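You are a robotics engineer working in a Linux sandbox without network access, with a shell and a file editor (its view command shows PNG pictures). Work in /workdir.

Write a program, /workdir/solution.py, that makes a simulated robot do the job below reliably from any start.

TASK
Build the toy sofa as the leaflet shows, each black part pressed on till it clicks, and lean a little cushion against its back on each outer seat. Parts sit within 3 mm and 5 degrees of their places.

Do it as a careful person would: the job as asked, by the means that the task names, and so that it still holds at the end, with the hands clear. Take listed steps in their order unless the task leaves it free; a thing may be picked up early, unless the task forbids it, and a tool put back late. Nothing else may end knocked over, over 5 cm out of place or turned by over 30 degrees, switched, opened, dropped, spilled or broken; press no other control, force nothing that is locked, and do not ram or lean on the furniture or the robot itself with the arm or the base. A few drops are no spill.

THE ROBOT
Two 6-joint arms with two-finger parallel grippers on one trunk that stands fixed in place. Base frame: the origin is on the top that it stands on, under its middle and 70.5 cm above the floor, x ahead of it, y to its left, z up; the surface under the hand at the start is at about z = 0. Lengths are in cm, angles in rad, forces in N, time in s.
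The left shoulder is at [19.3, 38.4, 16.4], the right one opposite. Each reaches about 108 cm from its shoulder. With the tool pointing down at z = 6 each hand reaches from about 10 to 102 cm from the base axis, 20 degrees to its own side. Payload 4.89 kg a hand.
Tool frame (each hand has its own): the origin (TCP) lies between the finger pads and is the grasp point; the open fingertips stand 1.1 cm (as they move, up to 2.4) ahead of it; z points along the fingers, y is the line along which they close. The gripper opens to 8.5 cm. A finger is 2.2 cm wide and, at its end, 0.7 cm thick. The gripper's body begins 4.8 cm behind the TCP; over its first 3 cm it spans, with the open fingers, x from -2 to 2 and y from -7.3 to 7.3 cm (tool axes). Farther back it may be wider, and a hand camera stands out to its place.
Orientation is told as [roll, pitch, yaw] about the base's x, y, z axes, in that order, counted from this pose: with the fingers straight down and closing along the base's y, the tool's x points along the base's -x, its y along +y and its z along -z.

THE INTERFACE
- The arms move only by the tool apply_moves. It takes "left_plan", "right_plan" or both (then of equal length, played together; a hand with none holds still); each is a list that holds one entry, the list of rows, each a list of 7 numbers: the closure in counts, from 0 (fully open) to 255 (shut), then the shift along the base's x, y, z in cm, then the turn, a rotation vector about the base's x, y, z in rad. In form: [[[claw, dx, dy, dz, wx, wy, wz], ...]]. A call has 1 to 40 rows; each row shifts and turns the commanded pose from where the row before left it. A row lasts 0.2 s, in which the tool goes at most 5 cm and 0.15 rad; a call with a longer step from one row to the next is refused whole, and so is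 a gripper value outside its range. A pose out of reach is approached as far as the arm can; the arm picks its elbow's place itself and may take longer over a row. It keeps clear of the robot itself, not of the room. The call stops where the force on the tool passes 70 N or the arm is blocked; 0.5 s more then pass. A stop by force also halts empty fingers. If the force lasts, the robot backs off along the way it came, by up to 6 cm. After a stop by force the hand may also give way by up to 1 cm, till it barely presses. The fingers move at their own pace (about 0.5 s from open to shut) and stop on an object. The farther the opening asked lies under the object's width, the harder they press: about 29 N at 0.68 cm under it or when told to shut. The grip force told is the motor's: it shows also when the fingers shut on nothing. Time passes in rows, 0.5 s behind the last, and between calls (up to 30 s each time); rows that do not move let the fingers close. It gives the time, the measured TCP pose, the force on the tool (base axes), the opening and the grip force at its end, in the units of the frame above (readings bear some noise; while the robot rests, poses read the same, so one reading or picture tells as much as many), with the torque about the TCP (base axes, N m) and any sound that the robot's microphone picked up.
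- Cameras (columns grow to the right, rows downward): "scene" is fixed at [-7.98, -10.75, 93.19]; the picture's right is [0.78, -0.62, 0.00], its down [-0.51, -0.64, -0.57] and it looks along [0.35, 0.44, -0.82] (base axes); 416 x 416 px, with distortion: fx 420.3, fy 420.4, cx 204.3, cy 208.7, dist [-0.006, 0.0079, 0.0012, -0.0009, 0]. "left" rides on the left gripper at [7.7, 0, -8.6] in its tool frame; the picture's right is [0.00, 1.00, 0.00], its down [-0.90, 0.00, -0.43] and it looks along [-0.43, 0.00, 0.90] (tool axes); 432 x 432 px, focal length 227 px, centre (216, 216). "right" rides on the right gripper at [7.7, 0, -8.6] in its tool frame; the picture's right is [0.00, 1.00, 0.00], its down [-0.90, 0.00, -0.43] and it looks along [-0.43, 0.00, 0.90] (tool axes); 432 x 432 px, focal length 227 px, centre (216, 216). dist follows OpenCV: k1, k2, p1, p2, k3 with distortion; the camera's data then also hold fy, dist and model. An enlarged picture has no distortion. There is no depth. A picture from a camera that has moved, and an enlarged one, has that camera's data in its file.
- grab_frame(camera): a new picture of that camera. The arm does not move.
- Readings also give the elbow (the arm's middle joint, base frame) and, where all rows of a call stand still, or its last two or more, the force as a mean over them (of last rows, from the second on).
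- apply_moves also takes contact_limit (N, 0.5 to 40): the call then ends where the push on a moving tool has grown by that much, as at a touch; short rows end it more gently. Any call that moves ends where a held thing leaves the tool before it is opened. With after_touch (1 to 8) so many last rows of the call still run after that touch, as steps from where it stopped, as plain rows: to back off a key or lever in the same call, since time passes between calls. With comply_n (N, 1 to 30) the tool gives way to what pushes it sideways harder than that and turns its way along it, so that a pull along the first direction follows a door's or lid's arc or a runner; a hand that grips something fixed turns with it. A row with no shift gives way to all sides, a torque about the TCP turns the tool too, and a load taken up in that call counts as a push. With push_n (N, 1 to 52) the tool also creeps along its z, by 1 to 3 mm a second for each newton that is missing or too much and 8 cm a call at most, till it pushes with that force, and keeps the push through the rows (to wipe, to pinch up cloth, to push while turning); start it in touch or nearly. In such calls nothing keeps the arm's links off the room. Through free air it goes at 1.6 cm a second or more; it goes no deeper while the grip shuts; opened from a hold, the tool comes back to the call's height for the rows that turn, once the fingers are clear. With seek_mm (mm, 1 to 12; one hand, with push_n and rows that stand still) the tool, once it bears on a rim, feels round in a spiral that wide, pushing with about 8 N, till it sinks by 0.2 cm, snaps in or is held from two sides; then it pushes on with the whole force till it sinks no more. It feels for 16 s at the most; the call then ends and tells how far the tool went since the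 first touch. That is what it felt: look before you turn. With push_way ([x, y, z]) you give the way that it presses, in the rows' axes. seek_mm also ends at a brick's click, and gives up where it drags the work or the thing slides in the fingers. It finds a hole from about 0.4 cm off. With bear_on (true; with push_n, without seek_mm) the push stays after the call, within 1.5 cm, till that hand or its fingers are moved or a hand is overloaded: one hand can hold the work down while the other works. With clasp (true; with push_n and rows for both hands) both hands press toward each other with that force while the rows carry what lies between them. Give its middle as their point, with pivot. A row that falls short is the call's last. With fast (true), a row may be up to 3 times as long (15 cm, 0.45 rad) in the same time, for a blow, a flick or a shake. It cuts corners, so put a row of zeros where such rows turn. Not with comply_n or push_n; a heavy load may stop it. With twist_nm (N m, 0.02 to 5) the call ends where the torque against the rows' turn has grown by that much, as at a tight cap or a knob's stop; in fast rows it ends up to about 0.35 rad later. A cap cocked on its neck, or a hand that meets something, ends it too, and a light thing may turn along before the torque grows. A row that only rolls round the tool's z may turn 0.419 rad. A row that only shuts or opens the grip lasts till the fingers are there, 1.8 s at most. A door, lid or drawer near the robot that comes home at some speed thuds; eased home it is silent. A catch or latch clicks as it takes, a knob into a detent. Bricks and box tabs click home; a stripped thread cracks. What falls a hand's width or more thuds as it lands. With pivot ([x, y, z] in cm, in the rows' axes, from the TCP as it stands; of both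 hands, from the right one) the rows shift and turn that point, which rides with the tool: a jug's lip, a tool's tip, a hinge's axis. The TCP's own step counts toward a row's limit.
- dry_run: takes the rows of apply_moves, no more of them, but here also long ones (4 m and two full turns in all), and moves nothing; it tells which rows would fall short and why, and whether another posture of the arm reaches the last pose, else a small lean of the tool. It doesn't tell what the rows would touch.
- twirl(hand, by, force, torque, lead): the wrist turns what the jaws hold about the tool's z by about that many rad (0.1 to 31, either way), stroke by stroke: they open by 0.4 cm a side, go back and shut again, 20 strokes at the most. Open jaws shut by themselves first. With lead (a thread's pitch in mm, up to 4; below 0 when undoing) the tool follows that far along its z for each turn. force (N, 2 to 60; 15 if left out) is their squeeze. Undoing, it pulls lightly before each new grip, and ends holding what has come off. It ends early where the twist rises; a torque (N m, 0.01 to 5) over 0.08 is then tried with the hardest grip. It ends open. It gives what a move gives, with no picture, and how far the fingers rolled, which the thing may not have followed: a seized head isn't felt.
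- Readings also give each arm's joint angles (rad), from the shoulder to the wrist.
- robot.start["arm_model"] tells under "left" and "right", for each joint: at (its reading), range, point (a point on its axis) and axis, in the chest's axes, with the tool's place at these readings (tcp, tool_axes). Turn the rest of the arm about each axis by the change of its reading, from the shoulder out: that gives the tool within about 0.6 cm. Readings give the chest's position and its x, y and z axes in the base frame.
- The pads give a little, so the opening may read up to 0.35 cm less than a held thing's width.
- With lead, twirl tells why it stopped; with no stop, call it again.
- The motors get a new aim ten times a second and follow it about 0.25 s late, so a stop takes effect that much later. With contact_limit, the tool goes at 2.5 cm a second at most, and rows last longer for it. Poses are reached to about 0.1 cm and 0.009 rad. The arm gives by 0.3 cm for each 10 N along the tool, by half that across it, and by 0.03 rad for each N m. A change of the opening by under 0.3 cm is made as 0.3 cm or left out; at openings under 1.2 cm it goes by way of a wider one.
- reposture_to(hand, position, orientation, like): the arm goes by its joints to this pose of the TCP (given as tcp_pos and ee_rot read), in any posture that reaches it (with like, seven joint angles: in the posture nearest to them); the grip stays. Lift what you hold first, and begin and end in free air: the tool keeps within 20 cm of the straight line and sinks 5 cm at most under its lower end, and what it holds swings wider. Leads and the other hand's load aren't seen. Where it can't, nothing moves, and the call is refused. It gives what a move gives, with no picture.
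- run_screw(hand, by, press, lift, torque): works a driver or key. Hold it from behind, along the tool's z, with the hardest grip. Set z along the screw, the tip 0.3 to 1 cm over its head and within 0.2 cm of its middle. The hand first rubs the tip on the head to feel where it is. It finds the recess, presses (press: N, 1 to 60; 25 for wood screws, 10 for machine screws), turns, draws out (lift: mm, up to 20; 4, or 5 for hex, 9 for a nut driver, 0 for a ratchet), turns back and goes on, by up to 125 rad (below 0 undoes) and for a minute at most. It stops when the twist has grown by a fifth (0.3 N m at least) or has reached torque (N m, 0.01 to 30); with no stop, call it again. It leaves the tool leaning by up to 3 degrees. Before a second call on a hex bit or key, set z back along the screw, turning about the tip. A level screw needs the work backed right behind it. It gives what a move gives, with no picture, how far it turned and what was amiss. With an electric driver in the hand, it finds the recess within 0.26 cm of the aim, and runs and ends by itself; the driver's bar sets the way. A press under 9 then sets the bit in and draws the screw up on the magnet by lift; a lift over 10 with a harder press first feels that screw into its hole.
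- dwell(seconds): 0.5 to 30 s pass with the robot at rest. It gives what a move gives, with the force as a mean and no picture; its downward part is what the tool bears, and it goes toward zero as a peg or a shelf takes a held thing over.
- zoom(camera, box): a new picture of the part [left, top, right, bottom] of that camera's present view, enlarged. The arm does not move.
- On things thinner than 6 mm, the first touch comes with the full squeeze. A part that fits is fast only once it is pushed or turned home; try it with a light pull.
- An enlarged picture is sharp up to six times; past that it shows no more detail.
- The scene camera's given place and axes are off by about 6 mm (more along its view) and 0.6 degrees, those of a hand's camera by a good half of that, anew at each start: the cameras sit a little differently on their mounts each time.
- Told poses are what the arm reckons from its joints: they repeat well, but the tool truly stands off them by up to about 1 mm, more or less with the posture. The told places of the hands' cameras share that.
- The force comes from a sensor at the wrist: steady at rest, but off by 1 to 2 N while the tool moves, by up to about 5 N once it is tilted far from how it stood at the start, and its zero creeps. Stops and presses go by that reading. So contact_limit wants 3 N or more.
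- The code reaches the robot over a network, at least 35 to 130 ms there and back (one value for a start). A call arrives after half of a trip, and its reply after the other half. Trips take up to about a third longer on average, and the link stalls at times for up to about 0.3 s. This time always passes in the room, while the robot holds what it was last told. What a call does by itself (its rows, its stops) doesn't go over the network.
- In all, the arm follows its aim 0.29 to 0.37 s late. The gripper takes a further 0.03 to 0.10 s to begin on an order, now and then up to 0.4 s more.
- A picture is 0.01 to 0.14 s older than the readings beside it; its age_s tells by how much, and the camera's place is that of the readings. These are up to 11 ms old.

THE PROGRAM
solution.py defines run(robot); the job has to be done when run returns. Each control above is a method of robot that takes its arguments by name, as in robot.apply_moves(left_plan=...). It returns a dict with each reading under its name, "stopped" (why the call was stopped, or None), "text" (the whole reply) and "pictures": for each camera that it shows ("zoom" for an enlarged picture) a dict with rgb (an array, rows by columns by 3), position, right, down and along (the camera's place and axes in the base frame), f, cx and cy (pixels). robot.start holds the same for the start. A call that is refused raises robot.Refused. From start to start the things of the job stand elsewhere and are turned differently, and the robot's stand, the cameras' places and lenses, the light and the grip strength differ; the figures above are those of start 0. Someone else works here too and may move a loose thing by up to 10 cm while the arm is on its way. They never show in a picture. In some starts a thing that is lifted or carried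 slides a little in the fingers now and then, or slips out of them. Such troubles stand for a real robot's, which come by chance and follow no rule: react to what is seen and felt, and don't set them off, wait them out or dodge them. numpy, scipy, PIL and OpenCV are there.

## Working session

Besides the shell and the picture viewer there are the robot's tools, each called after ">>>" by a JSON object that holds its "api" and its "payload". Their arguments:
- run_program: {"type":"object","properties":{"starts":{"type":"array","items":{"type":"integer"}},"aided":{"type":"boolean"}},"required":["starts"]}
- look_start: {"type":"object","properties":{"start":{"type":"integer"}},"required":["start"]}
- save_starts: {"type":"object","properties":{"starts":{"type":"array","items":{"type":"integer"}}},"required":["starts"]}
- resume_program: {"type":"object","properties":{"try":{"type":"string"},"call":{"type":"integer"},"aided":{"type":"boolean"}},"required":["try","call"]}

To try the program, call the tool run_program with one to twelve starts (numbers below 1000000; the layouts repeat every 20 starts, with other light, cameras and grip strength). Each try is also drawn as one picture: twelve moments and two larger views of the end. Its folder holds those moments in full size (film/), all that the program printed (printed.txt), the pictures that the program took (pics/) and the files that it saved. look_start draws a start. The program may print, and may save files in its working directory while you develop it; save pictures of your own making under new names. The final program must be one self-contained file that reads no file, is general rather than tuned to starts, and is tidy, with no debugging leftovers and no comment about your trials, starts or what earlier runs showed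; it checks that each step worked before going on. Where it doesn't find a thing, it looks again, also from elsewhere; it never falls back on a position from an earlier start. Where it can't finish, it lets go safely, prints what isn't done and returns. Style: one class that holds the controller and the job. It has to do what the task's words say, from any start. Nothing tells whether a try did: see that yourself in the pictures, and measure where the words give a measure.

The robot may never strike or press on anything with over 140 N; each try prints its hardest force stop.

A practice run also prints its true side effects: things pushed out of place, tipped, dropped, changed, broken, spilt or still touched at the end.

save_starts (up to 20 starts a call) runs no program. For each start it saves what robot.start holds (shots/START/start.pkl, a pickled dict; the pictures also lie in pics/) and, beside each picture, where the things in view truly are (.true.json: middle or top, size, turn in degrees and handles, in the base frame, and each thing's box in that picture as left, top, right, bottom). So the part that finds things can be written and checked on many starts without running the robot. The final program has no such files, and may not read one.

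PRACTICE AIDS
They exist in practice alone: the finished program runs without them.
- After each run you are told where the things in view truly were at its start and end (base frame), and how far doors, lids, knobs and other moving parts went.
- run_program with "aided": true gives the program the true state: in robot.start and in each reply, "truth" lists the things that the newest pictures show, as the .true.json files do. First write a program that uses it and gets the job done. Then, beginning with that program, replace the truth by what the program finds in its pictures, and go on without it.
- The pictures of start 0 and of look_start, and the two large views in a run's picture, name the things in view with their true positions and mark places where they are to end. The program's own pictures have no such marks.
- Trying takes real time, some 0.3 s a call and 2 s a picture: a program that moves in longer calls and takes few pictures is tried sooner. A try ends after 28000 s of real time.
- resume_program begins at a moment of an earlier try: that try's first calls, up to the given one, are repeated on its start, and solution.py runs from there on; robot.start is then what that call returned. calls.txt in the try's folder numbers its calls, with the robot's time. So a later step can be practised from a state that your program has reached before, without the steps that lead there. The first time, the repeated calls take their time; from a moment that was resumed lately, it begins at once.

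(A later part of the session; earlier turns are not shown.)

>>> {"api": "run_program", "payload": {"starts": [40,41,42,43,44,45,46,47,48,50,57,67]}}

```text
start 40: the program ran to its end; ended at 649 s after 399 calls; force stops 0; side effects: none; picture: runs/028_start40/film.png
truly, at the start (base frame, cm): toy sofa frame middle [30.6, 30.7, 1.8], turned -156.0 degrees; toy cushion middle [47.5, 16.5, 2.8], turned -90.0 degrees; toy cushion middle [47.5, 9.1, 2.8], turned -90.0 degrees; toy sofa seat middle [23.4, 11.4, 1.5], turned -86.0 degrees; toy sofa seat middle [32.1, 14.2, 1.5], turned -89.0 degrees; toy sofa seat middle [40.8, 11.4, 1.5], turned -92.0 degrees; toy sofa arm middle [6.5, 75.3, 1.1], turned -174.0 degrees; toy sofa arm middle [22.6, 44.7, 1.1], turned -132.0 degrees; toy sofa back middle [33.0, 62.5, 4.2], turned -90.0 degrees; toy head roll middle [23.7, 57.6, 1.7], turned 127.0 degrees; yellow stacking ring middle [50.0, -2.5, 6.1], turned -90.0 degrees; orange stacking ring middle [50.0, -2.5, 4.3], turned -90.0 degrees; red stacking ring middle [50.0, -2.5, 2.5], turned -90.0 degrees; ring stacker middle [50.0, -2.5, 7.2], turned -90.0 degrees; green stacking ring middle [36.5, -1.5, 0.9], turned -90.0 degrees; shape sorter lid middle [46.3, -21.5, 8.9], turned to -0.0 degrees (shut 0.0, open 115.0)
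truly, at the end (base frame, cm): toy sofa frame middle [30.5, 30.7, 1.8], turned -156.0 degrees; toy cushion middle [25.8, 27.0, 6.7], turned -156.0 degrees; toy cushion middle [36.3, 31.7, 6.7], turned -156.0 degrees; toy sofa seat middle [30.2, 31.2, 3.4], turned 114.0 degrees; toy sofa seat middle [35.6, 33.5, 3.4], turned -66.0 degrees; toy sofa seat middle [24.9, 28.9, 3.4], turned 23.0 degrees; toy sofa arm middle [20.9, 27.7, 4.7], turned 23.0 degrees; toy sofa arm middle [39.2, 35.7, 4.7], turned -156.0 degrees; toy sofa back middle [31.9, 27.4, 6.1], turned -156.0 degrees; toy head roll middle [31.9, 27.4, 10.2], turned 24.0 degrees
truly, parts that move: shape sorter lid turns from 0 (shut) to 115 (open) degrees: -0 at the start, -0 to -0 on the way, -0 at the end; left birch drawer slides from 0 (shut) to 304 (open) mm: 0 at the start, 0 to 0 on the way, 0 at the end; top grey drawer slides from 0 (shut) to 296 (open) mm: 0 at the start, 0 to 0 on the way, 0 at the end; middle grey drawer slides from 0 (shut) to 296 (open) mm: 0 at the start, 0 to 0 on the way, 0 at the end
The sofa is built.

start 41: the program ran to its end; ended at 556 s after 317 calls; force stops 0; side effects: none; picture: runs/028_start41/film.png
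truly, at the start (base frame, cm): toy sofa frame middle [24.3, -1.2, 1.8], turned -135.0 degrees; toy cushion middle [42.5, -18.5, 2.8], turned -90.0 degrees; toy cushion middle [42.5, -25.9, 2.8], turned -90.0 degrees; toy sofa seat middle [18.4, -23.6, 1.5], turned -86.0 degrees; toy sofa seat middle [27.1, -20.8, 1.5], turned -89.0 degrees; toy sofa seat middle [35.8, -23.6, 1.5], turned -92.0 degrees; toy sofa arm middle [23.0, 34.8, 1.6], turned 85.0 degrees; toy sofa arm middle [20.8, 20.3, 2.8], turned -99.0 degrees; toy sofa back middle [29.3, 28.9, 4.2], turned -89.0 degrees; toy head roll middle [20.4, 26.0, 1.7], turned 43.0 degrees; grey plush raccoon middle [66.9, 27.6, 9.0]; toy sofa leaflet middle [59.0, -8.7, 13.3], turned -91.0 degrees; green and orange spiky ball middle [52.9, 31.9, 5.9], turned 11.0 degrees; teal fish ball middle [42.8, 33.4, 5.2], turned -90.0 degrees; pink and blue spiky ball middle [48.5, 41.9, 5.9], turned 13.0 degrees; red plush dog middle [66.7, 45.6, 10.3]
truly, at the end (base frame, cm): toy sofa frame middle [24.3, -1.2, 1.8], turned -135.0 degrees; toy cushion middle [21.3, -6.2, 6.7], turned -135.0 degrees; toy cushion middle [29.4, 1.9, 6.7], turned -135.0 degrees; toy sofa seat middle [23.9, -0.7, 3.4], turned 135.0 degrees; toy sofa seat middle [19.8, -4.8, 3.4], turned 134.0 degrees; toy sofa seat middle [28.0, 3.4, 3.4], turned -135.0 degrees; toy sofa arm middle [16.5, -7.4, 4.7], turned 45.0 degrees; toy sofa arm middle [30.6, 6.6, 4.7], turned -135.0 degrees; toy sofa back middle [26.8, -3.6, 6.1], turned -135.0 degrees; toy head roll middle [26.8, -3.6, 10.2], turned -136.0 degrees
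The sofa is built.

start 42: the program ran to its end; ended at 1006 s after 539 calls; force stops 0; side effects: none; picture: runs/028_start42/film.png
truly, at the start (base frame, cm): toy sofa frame middle [29.5, 2.4, 1.8], turned 168.0 degrees; toy cushion middle [42.5, -18.5, 2.8], turned -90.0 degrees; toy cushion middle [42.5, -25.9, 2.8], turned -90.0 degrees; toy sofa seat middle [19.1, -21.0, 1.5], turned 29.0 degrees; toy sofa seat middle [27.9, -18.5, 1.5], turned -176.0 degrees; toy sofa seat middle [35.8, -23.6, 1.5], turned -92.0 degrees; toy sofa arm middle [20.7, 40.5, 1.6], turned -112.0 degrees; toy sofa arm middle [20.0, 20.9, 1.6], turned -99.0 degrees; toy sofa back middle [28.4, 29.1, 4.2], turned -98.0 degrees; toy head roll middle [22.9, 28.2, 1.7], turned -39.0 degrees; green and orange spiky ball middle [52.9, 31.9, 5.9], turned 11.0 degrees; pink and blue spiky ball middle [48.5, 41.9, 5.9], turned 13.0 degrees; red plush dog middle [66.7, 45.6, 10.3]; teal fish ball middle [42.8, 33.4, 5.2], turned -90.0 degrees; grey plush raccoon middle [66.9, 27.6, 9.0]; clear scalloped dish middle [48.1, 35.8, 1.5], turned -90.0 degrees
truly, at the end (base frame, cm): toy sofa frame middle [29.4, 2.4, 1.8], turned 168.0 degrees; toy cushion middle [34.6, -0.2, 6.7], turned 168.0 degrees; toy cushion middle [23.5, 2.2, 6.7], turned 168.0 degrees; toy sofa seat middle [35.2, 1.8, 3.4], turned -12.0 degrees; toy sofa seat middle [29.5, 3.0, 3.4], turned 77.0 degrees; toy sofa seat middle [23.9, 4.3, 3.4], turned -12.0 degrees; toy sofa arm middle [39.3, 1.4, 4.7], turned 168.0 degrees; toy sofa arm middle [19.9, 5.6, 4.7], turned -13.0 degrees; toy sofa back middle [28.6, -1.0, 6.1], turned -12.0 degrees; toy head roll middle [28.6, -1.0, 10.2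], turned -12.0 degrees
Trying the left arm anew: something lies where the arm was to be set down.
Trying the left arm anew: something lies where the arm was to be set down.
Trying the left arm anew: something lies where the arm was to be set down.
Trying the back anew: the right hand was stopped on its way: stopped in row 5 (right hand): the held thing left the tool; the commanded pose is now the measured one.
The sofa is built.

start 43: the program ran to its end; ended at 700 s after 398 calls; force stops 0; side effects: none; picture: runs/028_start43/film.png
truly, at the start (base frame, cm): toy sofa frame middle [30.8, -0.3, 1.8], turned -90.0 degrees; toy cushion middle [43.4, -18.0, 2.8], turned -91.0 degrees; toy cushion middle [43.3, -25.4, 2.8], turned -91.0 degrees; toy sofa seat middle [20.6, -24.9, 1.5], turned 91.0 degrees; toy sofa seat middle [27.9, -20.1, 1.5], turned -90.0 degrees; toy sofa seat middle [37.3, -24.9, 1.5], turned -80.0 degrees; toy sofa arm middle [16.0, 9.9, 1.1], turned 178.0 degrees; toy sofa arm middle [4.7, 12.5, 1.1], turned -126.0 degrees; toy sofa back middle [29.1, 31.0, 4.2], turned -93.0 degrees; toy head roll middle [21.4, 26.6, 1.7], turned 178.0 degrees; grey plush raccoon middle [66.9, 27.6, 9.0]; green and orange spiky ball middle [52.9, 31.9, 5.9], turned 11.0 degrees; teal fish ball middle [42.8, 33.4, 5.2], turned -90.0 degrees; toy sofa leaflet middle [61.5, -6.2, 13.3], turned -88.0 degrees; clear scalloped dish middle [48.1, 35.8, 1.5], turned -90.0 degrees; pink and blue spiky ball middle [48.5, 41.9, 5.9], turned 13.0 degrees
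truly, at the end (base frame, cm): toy sofa frame middle [30.6, -0.3, 1.8], turned -90.0 degrees; toy cushion middle [32.1, -6.0, 6.7], turned -90.0 degrees; toy cushion middle [32.1, 5.4, 6.7], turned -90.0 degrees; toy sofa seat middle [30.0, -0.3, 3.4], turned 90.0 degrees; toy sofa seat middle [30.0, -6.1, 3.4], turned -180.0 degrees; toy sofa seat middle [30.0, 5.5, 3.4], turned 0.0 degrees; toy sofa arm middle [29.5, 9.6, 4.7], turned 90.0 degrees; toy sofa arm middle [29.5, -10.3, 4.7], turned 90.0 degrees; toy sofa back middle [34.1, -0.3, 6.1], turned 90.0 degrees; toy head roll middle [34.1, -0.3, 10.2], turned 90.0 degrees
Trying the left arm anew: the left hand was stopped on its way: stopped in row 13 (left hand): the held thing left the tool; the commanded pose is now the measured one.
Trying the left arm anew: the left hand was stopped on its way: stopped in row 7 (left hand): the held thing left the tool; the commanded pose is now the measured one.
The sofa is built.

start 44: the program ran to its end; ended at 2216 s after 997 calls; force stops 0; side effects: none; picture: runs/028_start44/film.png
truly, at the start (base frame, cm): toy sofa frame middle [37.0, -1.6, 1.8], turned -151.0 degrees; toy cushion middle [47.1, -17.4, 2.8], turned -89.0 degrees; toy cushion middle [47.2, -24.8, 2.8], turned -89.0 degrees; toy sofa seat middle [23.1, -22.8, 1.5], turned -85.0 degrees; toy sofa seat middle [31.8, -19.9, 1.5], turned -88.0 degrees; toy sofa seat middle [40.5, -22.6, 1.5], turned -91.0 degrees; toy sofa arm middle [22.3, 29.5, 1.6], turned 178.0 degrees; toy sofa arm middle [26.7, 16.9, 2.8], turned -87.0 degrees; toy sofa back middle [33.2, 27.1, 4.2], turned -77.0 degrees; toy head roll middle [27.9, 24.1, 1.7], turned -5.0 degrees; grey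 plush raccoon middle [71.9, 27.6, 9.0]; toy sofa leaflet middle [65.2, -7.8, 13.3], turned -90.0 degrees; green and orange spiky ball middle [57.9, 31.9, 5.9], turned 11.0 degrees; red plush dog middle [71.7, 45.6, 10.3]; yellow stacking ring middle [50.0, -37.5, 6.1], turned -90.0 degrees; pink and blue spiky ball middle [53.5, 41.9, 5.9], turned 13.0 degrees
truly, at the end (base frame, cm): toy sofa frame middle [32.1, 0.7, 1.8], turned -151.0 degrees; toy cushion middle [37.0, -24.2, 2.7], turned -88.0 degrees; toy cushion middle [37.2, -30.2, 2.7], turned -88.0 degrees; toy sofa seat middle [36.8, 4.0, 3.4], turned 29.0 degrees; toy sofa seat middle [31.8, 1.2, 3.4], turned -61.0 degrees; toy sofa seat middle [26.7, -1.6, 3.4], turned 29.0 degrees; toy sofa arm middle [27.5, -26.9, 1.6], turned -172.0 degrees; toy sofa arm middle [22.8, -3.2, 4.7], turned -151.0 degrees; toy sofa back middle [33.0, 31.5, 4.7], turned -82.0 degrees; toy head roll middle [27.9, 24.1, 1.7], turned -5.0 degrees
truly, parts that move: top grey drawer slides from 0 (shut) to 296 (open) mm: 0 at the start, 0 to 0 on the way, 0 at the end; shape sorter lid turns from 0 (shut) to 115 (open) degrees: -0 at the start, -0 to -0 on the way, -0 at the end
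Trying the left seat anew: the left camera's pictures of the frame do not agree.
Trying the left seat anew: the left hand was stopped: stopped in row 6 (left hand): the held thing left the tool; the commanded pose is now the measured one.
Trying the left seat anew: the right hand was stopped: stopped in row 6 (right hand): the held thing left the tool; the commanded pose is now the measured one.
Trying the left seat anew: the seat does not go onto its pegs.
Trying the left arm anew: the arm does not go onto its pegs.
Trying the left arm anew: the arm is no longer where it was.
Trying the left arm anew: the fingers touched something before they were round the arm.
Trying the left arm anew: the arm does not go onto its pegs.
Trying the right arm anew: the fingers touched something before they were round the arm.
Trying the right arm anew: something lies where the arm was to be set down.
Trying the right arm anew: the fingers touched something before they were round the arm.
Trying the right arm anew: the fingers touched something before they were round the arm.
Trying the right arm anew: the arm is no longer where it was.
Trying the right arm anew: the fingers touched something before they were round the arm.
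Trying the right arm anew: the arm is no longer where it was.
Trying the right arm anew: the arm does not go onto its pegs.
Not done: right arm, back, head roll, left cushion, right cushion.

start 45: the program ran to its end; ended at 576 s after 323 calls; force stops 0; side effects: none; picture: runs/028_start45/film.png
truly, at the start (base frame, cm): toy sofa frame middle [31.8, 6.9, 1.8], turned -102.0 degrees; toy cushion middle [47.5, -13.5, 2.8], turned -90.0 degrees; toy cushion middle [47.5, -20.9, 2.8], turned -90.0 degrees; toy sofa seat middle [23.4, -18.6, 1.5], turned -86.0 degrees; toy sofa seat middle [32.1, -15.8, 1.5], turned -89.0 degrees; toy sofa seat middle [40.8, -18.6, 1.5], turned -92.0 degrees; toy sofa arm middle [24.7, 44.1, 1.6], turned 104.0 degrees; toy sofa arm middle [16.8, 15.4, 1.1], turned 77.0 degrees; toy sofa back middle [34.7, 34.5, 4.2], turned -88.0 degrees; toy head roll middle [27.6, 37.2, 1.7], turned -16.0 degrees; toy sofa leaflet middle [65.4, -3.4, 13.3], turned -86.0 degrees; teal fish ball middle [47.8, 38.4, 5.2], turned -90.0 degrees; green and orange spiky ball middle [57.9, 36.9, 5.9], turned 11.0 degrees; pink and blue spiky ball middle [53.5, 46.9, 5.9], turned 13.0 degrees; red plush dog middle [71.7, 50.6, 10.3]; grey plush raccoon middle [71.9, 32.6, 9.0]
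truly, at the end (base frame, cm): toy sofa frame middle [31.7, 6.8, 1.8], turned -103.0 degrees; toy cushion middle [31.7, 0.9, 6.7], turned -103.0 degrees; toy cushion middle [34.2, 11.8, 6.7], turned -103.0 degrees; toy sofa seat middle [31.1, 7.0, 3.4], turned -13.0 degrees; toy sofa seat middle [32.3, 12.6, 3.4], turned -102.0 degrees; toy sofa seat middle [29.8, 1.3, 3.4], turned 78.0 degrees; toy sofa arm middle [32.8, 16.8, 4.7], turned -103.0 degrees; toy sofa arm middle [28.4, -2.6, 4.7], turned 78.0 degrees; toy sofa back middle [35.1, 6.1, 6.1], turned -103.0 degrees; toy head roll middle [35.1, 6.1, 10.2], turned -103.0 degrees
truly, parts that move: left birch drawer slides from 0 (shut) to 304 (open) mm: 0 at the start, 0 to 0 on the way, 0 at the end; top grey drawer slides from 0 (shut) to 296 (open) mm: 0 at the start, 0 to 0 on the way, 0 at the end; middle grey drawer slides from 0 (shut) to 296 (open) mm: 0 at the start, 0 to 0 on the way, 0 at the end
The sofa is built.

start 46: the program ran to its end; ended at 547 s after 313 calls; force stops 0; side effects: none; picture: runs/028_start46/film.png
truly, at the start (base frame, cm): toy sofa frame middle [36.8, 2.7, 1.8], turned -35.0 degrees; toy cushion middle [47.5, -18.5, 2.8], turned -90.0 degrees; toy cushion middle [47.5, -25.9, 2.8], turned -90.0 degrees; toy sofa seat middle [32.8, -18.8, 1.5], turned -11.0 degrees; toy sofa seat middle [40.8, -23.6, 1.5], turned -92.0 degrees; toy sofa arm middle [25.5, 37.4, 2.8], turned -80.0 degrees; toy sofa arm middle [24.9, 19.7, 1.6], turned 172.0 degrees; toy sofa back middle [34.5, 29.3, 4.2], turned -88.0 degrees; toy head roll middle [27.9, 31.5, 1.7], turned -65.0 degrees; teal fish ball middle [47.8, 33.4, 5.2], turned -90.0 degrees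; green and orange spiky ball middle [57.9, 31.9, 5.9], turned 11.0 degrees; toy sofa leaflet middle [62.4, -8.5, 13.3], turned -90.0 degrees; pink and blue spiky ball middle [53.5, 41.9, 5.9], turned 13.0 degrees; clear scalloped dish middle [53.1, 35.8, 1.5], turned -90.0 degrees; grey plush raccoon middle [71.9, 27.6, 9.0]; red plush dog middle [71.7, 45.6, 10.3]
truly, at the end (base frame, cm): toy sofa frame middle [36.8, 2.8, 1.8], turned -35.0 degrees; toy cushion middle [42.2, 0.7, 6.7], turned -36.0 degrees; toy cushion middle [32.9, 7.4, 6.7], turned -36.0 degrees; toy sofa seat middle [36.4, 2.4, 3.4], turned 55.0 degrees; toy sofa seat middle [31.7, 5.7, 3.4], turned -35.0 degrees; toy sofa seat middle [41.1, -1.0, 3.4], turned 145.0 degrees; toy sofa arm middle [44.2, -3.8, 4.7], turned 145.0 degrees; toy sofa arm middle [28.0, 7.7, 4.7], turned 145.0 degrees; toy sofa back middle [38.8, 5.7, 6.1], turned -36.0 degrees; toy head roll middle [38.8, 5.7, 10.2], turned -36.0 degrees
truly, parts that move: left birch drawer slides from 0 (shut) to 304 (open) mm: 0 at the start, 0 to 0 on the way, 0 at the end; top grey drawer slides from 0 (shut) to 296 (open) mm: 0 at the start, 0 to 0 on the way, 0 at the end
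The sofa is built.

start 47: the program ran to its end; ended at 590 s after 340 calls; force stops 0; side effects: none; picture: runs/028_start47/film.png
truly, at the start (base frame, cm): toy sofa frame middle [32.1, 42.7, 1.8], turned 2.0 degrees; toy cushion middle [41.3, 24.8, 2.8], turned -85.0 degrees; toy cushion middle [42.0, 17.4, 2.8], turned -85.0 degrees; toy sofa seat middle [17.8, 17.5, 1.5], turned -81.0 degrees; toy sofa seat middle [26.2, 21.1, 1.5], turned -84.0 degrees; toy sofa seat middle [35.1, 19.1, 1.5], turned -87.0 degrees; toy sofa arm middle [19.6, 80.6, 2.8], turned -79.0 degrees; toy sofa arm middle [9.4, 58.4, 1.1], turned 156.0 degrees; toy sofa back middle [28.7, 72.6, 4.2], turned -87.0 degrees; toy head roll middle [22.2, 71.7, 1.7], turned 45.0 degrees; yellow stacking ring middle [45.0, 2.5, 6.1], turned -90.0 degrees; orange stacking ring middle [45.0, 2.5, 4.3], turned -90.0 degrees; red stacking ring middle [45.0, 2.5, 2.5], turned -90.0 degrees; ring stacker middle [45.0, 2.5, 7.2], turned -90.0 degrees; green stacking ring middle [31.5, 3.5, 0.9], turned -90.0 degrees; shape sorter lid middle [41.3, -16.5, 8.9], turned to -0.0 degrees (shut 0.0, open 115.0)
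truly, at the end (base frame, cm): toy sofa frame middle [32.2, 42.9, 1.8], turned 2.0 degrees; toy cushion middle [26.4, 44.2, 6.7], turned 2.0 degrees; toy cushion middle [37.9, 44.6, 6.7], turned 2.0 degrees; toy sofa seat middle [26.4, 42.1, 3.4], turned -178.0 degrees; toy sofa seat middle [38.0, 42.5, 3.4], turned 1.0 degrees; toy sofa seat middle [32.2, 42.3, 3.4], turned -88.0 degrees; toy sofa arm middle [22.3, 41.5, 4.7], turned 2.0 degrees; toy sofa arm middle [42.2, 42.2, 4.7], turned -178.0 degrees; toy sofa back middle [32.1, 46.4, 6.1], turned 2.0 degrees; toy head roll middle [32.1, 46.4, 10.2], turned 2.0 degrees
truly, parts that move: shape sorter lid turns from 0 (shut) to 115 (open) degrees: -0 at the start, -0 to -0 on the way, -0 at the end
The sofa is built.

start 48: the program ran to its end; ended at 788 s after 426 calls; force stops 0; side effects: none; picture: runs/028_start48/film.png
truly, at the start (base frame, cm): toy sofa frame middle [27.4, 0.4, 1.8], turned -162.0 degrees; toy cushion middle [42.5, -18.5, 2.8], turned -90.0 degrees; toy cushion middle [42.5, -25.9, 2.8], turned -90.0 degrees; toy sofa seat middle [18.4, -23.6, 1.5], turned -86.0 degrees; toy sofa seat middle [27.1, -20.8, 1.5], turned -89.0 degrees; toy sofa seat middle [35.8, -23.6, 1.5], turned -92.0 degrees; toy sofa arm middle [24.9, 38.4, 1.6], turned 157.0 degrees; toy sofa arm middle [-1.8, 12.4, 1.1], turned -19.0 degrees; toy sofa back middle [30.5, 29.5, 4.2], turned -87.0 degrees; toy head roll middle [21.5, 29.1, 1.7], turned -73.0 degrees; red plush dog middle [66.7, 45.6, 10.3]; toy sofa leaflet middle [60.8, -7.2, 13.3], turned -91.0 degrees; grey plush raccoon middle [66.9, 27.6, 9.0]; green and orange spiky ball middle [52.9, 31.9, 5.9], turned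 11.0 degrees; pink and blue spiky ball middle [48.5, 41.9, 5.9], turned 13.0 degrees; yellow stacking ring middle [45.0, -37.5, 6.1], turned -90.0 degrees
truly, at the end (base frame, cm): toy sofa frame middle [27.6, 0.1, 1.8], turned -162.0 degrees; toy cushion middle [22.6, -3.0, 6.7], turned -162.0 degrees; toy cushion middle [33.6, 0.6, 6.7], turned -162.0 degrees; toy sofa seat middle [27.4, 0.7, 3.4], turned -72.0 degrees; toy sofa seat middle [33.0, 2.5, 3.4], turned -72.0 degrees; toy sofa seat middle [21.9, -1.1, 3.4], turned -162.0 degrees; toy sofa arm middle [17.8, -1.9, 4.7], turned 17.0 degrees; toy sofa arm middle [36.8, 4.2, 4.7], turned -162.0 degrees; toy sofa back middle [28.7, -3.2, 6.1], turned -162.0 degrees; toy head roll middle [28.7, -3.2, 10.2], turned 18.0 degrees
truly, parts that move: left birch drawer slides from 0 (shut) to 304 (open) mm: 0 at the start, 0 to 0 on the way, 0 at the end; top grey drawer slides from 0 (shut) to 296 (open) mm: 0 at the start, 0 to 0 on the way, 0 at the end
Trying the left seat anew: the left hand was stopped: stopped in row 6 (left hand): the held thing left the tool; the commanded pose is now the measured one.
Trying the middle seat anew: the left hand was stopped: stopped in row 6 (left hand): the held thing left the tool; the commanded pose is now the measured one.
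Trying the left arm anew: the fingers did not close on the arm as planned.
The sofa is built.

start 50: the program ran to its end; ended at 608 s after 344 calls; force stops 0; side effects: none; picture: runs/028_start50/film.png
truly, at the start (base frame, cm): toy sofa frame middle [26.4, 3.0, 1.8], turned -169.0 degrees; toy cushion middle [42.3, -16.9, 2.8], turned -95.0 degrees; toy cushion middle [41.6, -24.2, 2.8], turned -95.0 degrees; toy sofa seat middle [17.8, -19.7, 1.5], turned -91.0 degrees; toy sofa seat middle [26.8, -17.7, 1.5], turned -94.0 degrees; toy sofa seat middle [35.2, -21.3, 1.5], turned -97.0 degrees; toy sofa arm middle [20.5, 19.7, 1.6], turned 32.0 degrees; toy sofa arm middle [12.5, 25.8, 2.3], turned 175.0 degrees; toy sofa back middle [28.0, 27.5, 4.2], turned -90.0 degrees; toy head roll middle [19.0, 27.5, 1.7], turned -76.0 degrees; grey plush raccoon middle [66.9, 27.6, 9.0]; toy sofa leaflet middle [58.4, -8.1, 13.3], turned -92.0 degrees; red plush dog middle [66.7, 45.6, 10.3]; green and orange spiky ball middle [52.9, 31.9, 5.9], turned 11.0 degrees; yellow stacking ring middle [45.0, -37.5, 6.1], turned -90.0 degrees; pink and blue spiky ball middle [48.5, 41.9, 5.9], turned 13.0 degrees
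truly, at the end (base frame, cm): toy sofa frame middle [26.3, 2.9, 1.8], turned -169.0 degrees; toy cushion middle [20.7, 0.4, 6.7], turned -169.0 degrees; toy cushion middle [32.2, 2.5, 6.7], turned -170.0 degrees; toy sofa seat middle [26.2, 3.5, 3.4], turned 100.0 degrees; toy sofa seat middle [20.5, 2.4, 3.4], turned -80.0 degrees; toy sofa seat middle [31.9, 4.5, 3.4], turned -170.0 degrees; toy sofa arm middle [35.9, 5.8, 4.7], turned -169.0 degrees; toy sofa arm middle [16.3, 2.1, 4.7], turned -170.0 degrees; toy sofa back middle [27.0, -0.6, 6.1], turned -169.0 degrees; toy head roll middle [27.0, -0.6, 10.2], turned 11.0 degrees
Trying the left seat anew: the fingers touched something before they were round the seat.
The sofa is built.

start 57: the program ran to its end; ended at 617 s after 359 calls; force stops 0; side effects: none; picture: runs/028_start57/film.png
truly, at the start (base frame, cm): toy sofa frame middle [24.8, 39.9, 1.8], turned -73.0 degrees; toy cushion middle [42.5, 21.5, 2.8], turned -90.0 degrees; toy cushion middle [42.5, 14.1, 2.8], turned -90.0 degrees; toy sofa seat middle [18.4, 16.4, 1.5], turned -86.0 degrees; toy sofa seat middle [27.1, 19.2, 1.5], turned -89.0 degrees; toy sofa seat middle [35.8, 16.4, 1.5], turned -92.0 degrees; toy sofa arm middle [11.9, 79.4, 2.3], turned -165.0 degrees; toy sofa arm middle [21.3, 76.8, 1.6], turned -124.0 degrees; toy sofa back middle [28.3, 70.7, 4.2], turned -87.0 degrees; toy head roll middle [23.0, 69.2, 1.7], turned -13.0 degrees; yellow stacking ring middle [45.0, 2.5, 6.1], turned -90.0 degrees; orange stacking ring middle [45.0, 2.5, 4.3], turned -90.0 degrees; red stacking ring middle [45.0, 2.5, 2.5], turned -90.0 degrees; shape sorter lid middle [41.3, -16.5, 8.9], turned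 to -0.0 degrees (shut 0.0, open 115.0); ring stacker middle [45.0, 2.5, 7.2], turned -90.0 degrees; green stacking ring middle [31.5, 3.5, 0.9], turned -90.0 degrees
truly, at the end (base frame, cm): toy sofa frame middle [24.8, 40.0, 1.8], turned -73.0 degrees; toy cushion middle [24.6, 45.7, 6.7], turned -74.0 degrees; toy cushion middle [27.9, 34.8, 6.7], turned -73.0 degrees; toy sofa seat middle [22.6, 45.4, 3.4], turned -163.0 degrees; toy sofa seat middle [24.2, 39.8, 3.4], turned -73.0 degrees; toy sofa seat middle [25.9, 34.3, 3.4], turned -73.0 degrees; toy sofa arm middle [20.9, 49.2, 4.7], turned 107.0 degrees; toy sofa arm middle [26.6, 30.1, 4.7], turned -73.0 degrees; toy sofa back middle [28.2, 41.0, 6.1], turned 107.0 degrees; toy head roll middle [28.2, 41.0, 10.2], turned -73.0 degrees
truly, parts that move: shape sorter lid turns from 0 (shut) to 115 (open) degrees: -0 at the start, -0 to -0 on the way, -0 at the end
Trying the left seat anew: the seat is no longer where it was.
The sofa is built.

start 67: the program ran to its end; ended at 309 s after 163 calls; force stops 0; side effects: none; picture: runs/028_start67/film.png
truly, at the start (base frame, cm): toy sofa frame middle [32.1, 42.7, 1.8], turned 2.0 degrees; toy cushion middle [41.3, 24.8, 2.8], turned -85.0 degrees; toy cushion middle [42.0, 17.4, 2.8], turned -85.0 degrees; toy sofa seat middle [17.8, 17.5, 1.5], turned -81.0 degrees; toy sofa seat middle [26.2, 21.1, 1.5], turned -84.0 degrees; toy sofa seat middle [35.1, 19.1, 1.5], turned -87.0 degrees; toy sofa arm middle [19.6, 80.6, 2.8], turned -79.0 degrees; toy sofa back middle [28.7, 72.6, 4.2], turned -87.0 degrees; toy head roll middle [22.2, 71.7, 1.7], turned 45.0 degrees; yellow stacking ring middle [45.0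, 2.5, 6.1], turned -90.0 degrees; orange stacking ring middle [45.0, 2.5, 4.3], turned -90.0 degrees; red stacking ring middle [45.0, 2.5, 2.5], turned -90.0 degrees; toy sofa leaflet middle [60.5, 31.3, 13.3], turned -85.0 degrees; shape sorter lid middle [41.3, -16.5, 8.9], turned to -0.0 degrees (shut 0.0, open 115.0); ring stacker middle [45.0, 2.5, 7.2], turned -90.0 degrees; green stacking ring middle [31.5, 3.5, 0.9], turned -90.0 degrees
truly, at the end (base frame, cm): toy sofa frame middle [32.1, 42.7, 1.8], turned 1.0 degrees; toy cushion middle [41.3, 24.8, 2.8], turned -85.0 degrees; toy cushion middle [42.0, 17.4, 2.8], turned -85.0 degrees; toy sofa seat middle [32.1, 42.1, 3.4], turned -89.0 degrees; toy sofa seat middle [26.3, 42.0, 3.4], turned -88.0 degrees; toy sofa seat middle [37.9, 42.2, 3.4], turned 2.0 degrees; toy sofa arm middle [42.0, 41.8, 4.7], turned -179.0 degrees; toy sofa arm middle [9.4, 58.4, 1.1], turned 156.0 degrees; toy sofa back middle [28.7, 72.6, 4.2], turned -87.0 degrees; toy head roll middle [22.2, 71.7, 1.7], turned 45.0 degrees
truly, parts that move: shape sorter lid turns from 0 (shut) to 115 (open) degrees: -0 at the start, -0 to -0 on the way, -0 at the end
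Trying the right arm anew: the left hand was stopped on its way: stopped in row 6 (left hand): the arm was blocked (arm near the robot's body); the commanded pose is now the measured one.
Not done: right arm, back, head roll, left cushion, right cushion.
learance(hand, angles, opening, boxes, held, 1.5, other)[0] < 0:
       ~~~~~~~~~~~~~~^^^^^^^^^^^^^^^^^^^^^^^^^^^^^^^^^^^^^^^^^^^^^^^^
  File "solution.py", line 956, in clearance
    spare += [10 * np.abs(angles[:, :3] - bump[:3]).max(1) - SLACK for bump in self.bumps[hand]]
                          ~~~~~~^^^^^^^
IndexError: too many indices for array: array is 1-dimensional, but 2 were indexed
```

```bash
cd /workdir && cat lg.sh; tail -32 runs/028_start67/log.txt | cut -c1-330
```

```text
#!/bin/bash
# lg.sh RUN lo hi : compact log
awk -v lo=${2:-0} -v hi=${3:-99999} '{n=substr($1,2)+0; if(n>=lo&&n<=hi) print}' runs/$1/log.txt | sed 's/stopped in row.*force on the tool changed.*/TOUCH/; s/stopped in row [0-9]* ([a-z]* hand): //; s/the commanded pose is now.\{0,3\}//; s/the [a-z]* tool went since the first touch://; s/  */ /g' | cut -c1-${4:-170}
[158 295s] dry left [21.16 18.44  3.18] left hand would fall short: row 11 (row 11: the arm would meet the robot's body; short by 0.6 cm and 0.0 rad; another posture of the arm reaches the l
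[159 295s] dry left [21.16 18.44  3.18] left hand would fall short: row 13 (row 13: the arm would meet the robot's body; short by 0.6 cm and 0.0 rad; another posture of the arm reaches the l
[159 295s] no route left [10.34 60.39  8.96]
[161 303s]   > stopped in row 6 (left hand): the arm was blocked (arm near the robot's body); the commanded pose is now the m None [-2.59 -0.8   2.42  1.38  1.54 -2.4 ]
[161 303s] MISHAP the left hand was stopped on its way: stopped in row 6 (left hand): the arm was blocked (arm near the robot's body); the commanded pose is now the measured one 
[161 303s] ===== right arm
[161 303s] RESULT right arm, back, head roll, left cushion, right cushion
[163 309s] Traceback (most recent call last):
  File "solution.py", line 1813, in debug_run
    else: b.build()  #DBG
          ~~~~~~~^^
  File "solution.py", line 1762, in build
    self.work()
    ~~~~~~~~~^^
  File "solution.py", line 1748, in work
    near, self.wary = self.do_step(step, near), False
                      ~~~~~~~~~~~~^^^^^^^^^^^^
  File "solution.py", line 1720, in do_step
    part = self.inspect(step.kind, near)
  File "solution.py", line 1344, in inspect
    view = self.look_with_any(carry(guess.pose, CORNERS * (kind.half + 3)), 22 + kind.half.max(), slant)
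  File "solution.py", line 1121, in look_with_any
    view = self.look(hand, points, distance, slant)
  File "solution.py", line 1104, in look
    if self.clearance(hand, angles, opening, boxes, held, 1.5, other)[0] < 0:
       ~~~~~~~~~~~~~~^^^^^^^^^^^^^^^^^^^^^^^^^^^^^^^^^^^^^^^^^^^^^^^^
  File "solution.py", line 956, in clearance
    spare += [10 * np.abs(angles[:, :3] - bump[:3]).max(1) - SLACK for bump in self.bumps[hand]]
                          ~~~~~~^^^^^^^
IndexError: too many indices for array: array is 1-dimensional, but 2 were indexed

[163 309s] end; cpu 88.411 pics 41
```

```bash
cd /workdir && grep -n "MISHAP\|=====\|!!" runs/028_start44/log.txt | cut -c1-170; head -50 runs/028_start44/log.txt | cut -c1-230
```

```text
10:[30 56s] MISHAP the left camera's pictures of the frame do not agree 
22:[65 130s] ===== left seat
30:[85 201s] MISHAP the left hand was stopped: stopped in row 6 (left hand): the held thing left the tool; the commanded pose is now the measured one 
31:[86 204s] ===== left seat
41:[107 239s] MISHAP the right hand was stopped: stopped in row 6 (right hand): the held thing left the tool; the commanded pose is now the measured one 
89:[183 459s] ===== left seat
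102:[214 532s] MISHAP the seat does not go onto its pegs 
105:[223 549s] ===== left seat
121:[262 609s] ===== right seat
134:[285 642s] ===== middle seat
153:[319 696s] ===== left arm
165:[343 749s] MISHAP the arm does not go onto its pegs 
168:[352 765s] ===== left arm
174:[364 784s] MISHAP the arm is no longer where it was 
175:[365 787s] ===== left arm
181:[379 814s] MISHAP the fingers touched something before they were round the arm 
243:[453 1012s] ===== left arm
255:[480 1050s] MISHAP the arm does not go onto its pegs 
258:[489 1070s] ===== left arm
272:[521 1119s] ===== right arm
280:[544 1170s] MISHAP the fingers touched something before they were round the arm 
281:[545 1172s] ===== right arm
290:[567 1215s] MISHAP something lies where the arm was to be set down 
293:[577 1238s] ===== right arm
299:[591 1265s] MISHAP the fingers touched something before they were round the arm 
348:[652 1442s] ===== right arm
375:[688 1493s] MISHAP the fingers touched something before they were round the arm 
376:[689 1496s] ===== right arm
382:[701 1521s] MISHAP the arm is no longer where it was 
383:[702 1523s] ===== right arm
389:[716 1553s] MISHAP the fingers touched something before they were round the arm 
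436:[780 1739s] ===== right arm
445:[804 1798s] ===== right arm
451:[815 1840s] MISHAP the arm is no longer where it was 
452:[816 1843s] ===== right arm
465:[846 1905s] MISHAP the arm does not go onto its pegs 
562:[965 2148s] ===== right arm
[11 14s] frame search [(0.92, array([37.2, -1. ])), (0.66, array([35.4, -2.2]))]
[16 30s] place frame [1.0, 0.68] [0.8, 0.84, 0.77, 0.81]
[16 30s] calib right 0.835 [36.88 -0.78  1.6 ] -150.743 [-0.   -0.01  0.4 ] [-0.09  0.01  0.  ]
[19 34s] calib right 0.847 [36.95 -0.73  1.6 ] -150.746 [-0.06  0.03  0.36] [-0.11  0.01 -0.02]
[22 38s] calib right 0.762 [37.  -0.7  1.6] -150.719 [-0.09  0.13  0.42] [ 0.   -0.03 -0.05]
[25 47s] calib right 0.754 [37.01 -0.69  1.6 ] -150.808 [-0.09  0.06  0.43] [-0.12 -0.06 -0.03]
[25 47s] calib shares [0.8486238532110092, 0.7043478260869566, 0.7432432432432432, 0.7478260869565218]
[30 56s] place frame [0.28, 0.25] [0.35, 0.32, 0.37, 0.38]
[30 56s] calib shares [0.1981981981981982]
[30 56s] MISHAP the left camera's pictures of the frame do not agree 
[39 68s] frame search [(0.94, array([31.8,  0.8])), (0.61, array([27. , -1.6]))]
[44 89s] place frame [1.0, 0.67] [0.6, 0.89, 0.56, 0.73]
[44 89s] calib left 0.899 [31.89  0.84  1.6 ] -151.368 [-0.01 -0.01  0.37] [-0.13  0.09  0.01]
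[47 94s] calib left 0.901 [32.01  0.6   1.6 ] -151.32 [-0.04 -0.06  0.39] [ 0.14 -0.03 -0.  ]
[50 102s] calib left 0.886 [32.03  0.61  1.6 ] -151.372 [-0.05 -0.09  0.4 ] [ 0.07 -0.06  0.05]
[53 106s] calib left 0.889 [32.01  0.6   1.6 ] -151.462 [-0.04 -0.05  0.41] [ 0.13 -0.06  0.12]
[53 106s] calib shares [0.8807339449541285, 0.9401709401709402, 0.8532110091743119, 0.9217391304347826]
[59 116s] stock [ 31.  -21.4] se2(40.4,-22.5,1.5)0.96 se2(31.7,-19.8,1.5)0.96 cu2(47.1,-17.3,2.8)0.94 se2(23.1,-22.8,1.5)0.89 cu2(47.2,-24.8,2.8)0.90
[65 130s] stock [22.  29.6] ba2(33.2,27.1,3.8)0.83 se2(40.4,-22.5,1.5)0.96 se2(31.7,-19.8,1.5)0.96 ar2(26.6,17.0,2.8)0.94 he2(27.9,24.1,1.7)0.96 ar0(22.2,29.5,1.6)0.92 cu2(47.1,-17.3,2.8)0.94 se2(23.1,-22.8,1.5)0.89 cu2(47.2,-24.8
[65 130s] tray [(0.73, array([ 34.69, -21.27]), 0.0), (0.53, array([ 43.99, -21.27]), 0.0)]
[65 130s] tray [(0.86, array([28.29, 25.98]), 102.6), (0.44, array([27.99, 27.48]), 102.6)]
[65 130s] ===== left seat
[70 170s] stock [ 40.43 -22.53] se2(40.2,-21.7,1.5)1.00 ba2(33.2,27.1,3.8)0.83 se2(31.7,-19.8,1.5)0.96 ar2(26.6,17.0,2.8)0.94 he2(27.9,24.1,1.7)0.96 ar0(22.2,29.5,1.6)0.92 cu2(47.1,-17.3,2.8)0.94 se2(23.1,-22.8,1.5)0.89 cu2(47.2,-
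[76 183s] propped 0.637 0.716 0.677 0.699 [ 40.31 -21.67   1.35] 11.751 False
[76 183s] inspected seat [ 40.37 -21.68   1.51] top [-0. -0.  1.] x [-1.    0.02 -0.  ] proof 1.811 score 0.838
[80 194s] plan left cost 2.286 width 5.6 grasp [ 0.   -0.5   1.26] [ 0. -0. -1.] tilts 0.0 0.0 to [26.63 -1.65  3.4 ]
[81 194s] hover 73.4 0.747 [ 0.08 -0.38 -0.  ] 0.121
[84 200s] gripped 5.59 27.8 [-0.2, 0.5, 1.6] [-0.07  0.1   0.05]
[85 201s]   > stopped in row 6 (left hand): the held thing left the tool; the commanded pose is now the measured one None 
[85 201s] MISHAP the left hand was stopped: stopped in row 6 (left hand): the held thing left the tool; the commanded pose is now the measured one 
[86 204s] ===== left seat
[86 204s] search for ['seat'] [ 40.21 -23.4    2.  ]
[89 206s] stock [ 40.21 -23.4 ] se2(40.4,-22.3,1.5)0.97 ba2(33.2,27.1,3.8)0.83 cu2(47.1,-17.3,2.8)0.98 se2(31.8,-19.8,1.5)0.96 ar2(26.6,17.0,2.8)0.94 cu2(47.2,-24.8,2.8)0.95 he2(27.9,24.1,1.7)0.96 ar0(22.2,29.5,1.6)0.92 se2(23.1,-
[94 217s] stock [ 40.39 -22.29] se2(39.6,-22.1,1.5)0.99 cu2(46.3,-17.1,2.8)1.00 ba2(33.2,27.1,3.8)0.83 cu2(46.4,-24.5,2.8)0.98 se2(31.8,-19.8,1.5)0.96 ar2(26.6,17.0,2.8)0.94 he2(27.9,24.1,1.7)0.96 ar0(22.2,29.5,1.6)0.92 se2(23.1,-
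[100 229s] propped 0.538 0.566 0.462 0.488 [ 39.7  -22.04   2.  ] 13.408 False
[100 229s] inspected seat [ 39.63 -22.06   1.49] top [0. 0. 1.] x [-1.  0.  0.] proof 0.818 score 0.628
[102 232s] plan right cost 2.343 width 5.6 grasp [-0.5   0.    1.26] [ 0.  0. -1.] tilts 0.0 0.0 to [26.63 -1.65  3.4 ]
[103 232s] hover 71.0 0.549 [0.34 0.2  0.01] 0.211
[106 238s] gripped 5.59 27.9 [1.1, 0.0, 1.5] [ 0.08 -0.01  0.03]
[107 239s]   > stopped in row 6 (right hand): the held thing left the tool; the commanded pose is now the measured one None 
[107 239s] MISHAP the right hand was stopped: stopped in row 6 (right hand): the held thing left the tool; the commanded pose is now the measured one 
[117 252s] frame search [(0.91, array([31.8,  0.8])), (0.64, array([51.6, 59.6]))]
[125 274s] stock [ 31.  -21.2] ba2(33.2,27.1,3.8)0.83 ar2(26.6,17.0,2.8)0.94 he2(27.9,24.1,1.7)0.96 ar0(22.2,29.5,1.6)0.92 se2(31.0,-19.9,1.5)0.62 se2(39.5,-21.9,1.5)0.60
[131 290s] stock [22.  29.8] ar2(27.2,16.4,2.8)0.84 ba2(32.7,26.5,3.8)0.64 he2(27.4,23.5,1.7)0.77 ar0(22.8,29.0,1.6)0.70 ar2(3.6,26.1,2.3)0.68 se2(31.0,-19.9,1.5)0.62 ar2(9.5,28.9,2.3)0.61 se2(39.5,-21.9,1.5)0.60
[131 290s] tray [(0.21, array([ 33.89, -21.47]), 1.7999999999999998), (0.17, array([ 40.19, -20.27]), 1.7999999999999998)]
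[134 317s] tray [(0.31, array([ 33.99, -21.37]), 1.7999999999999998), (0.28, array([ 45.69, -21.07]), 1.7999999999999998)]
[134 317s] tray [(0.35, array([28.99, 25.48]), 102.6), (0.27, array([24.49, 20.08]), 12.599999999999998)]
[134 317s] search for ['seat', 'cushion'] [ 5.56 27.99  2.  ]
[137 352s] stock [ 5.56 27.99] ar0(21.5,29.6,1.6)0.92 ar2(27.2,16.4,2.8)0.84 ba2(32.7,26.5,3.8)0.64 he2(27.4,23.5,1.7)0.77 se2(31.0,-19.9,1.5)0.62 se2(39.5,-21.9,1.5)0.60
[137 352s] search for ['seat', 'cushion'] [-1.46 30.11  2.  ]
```

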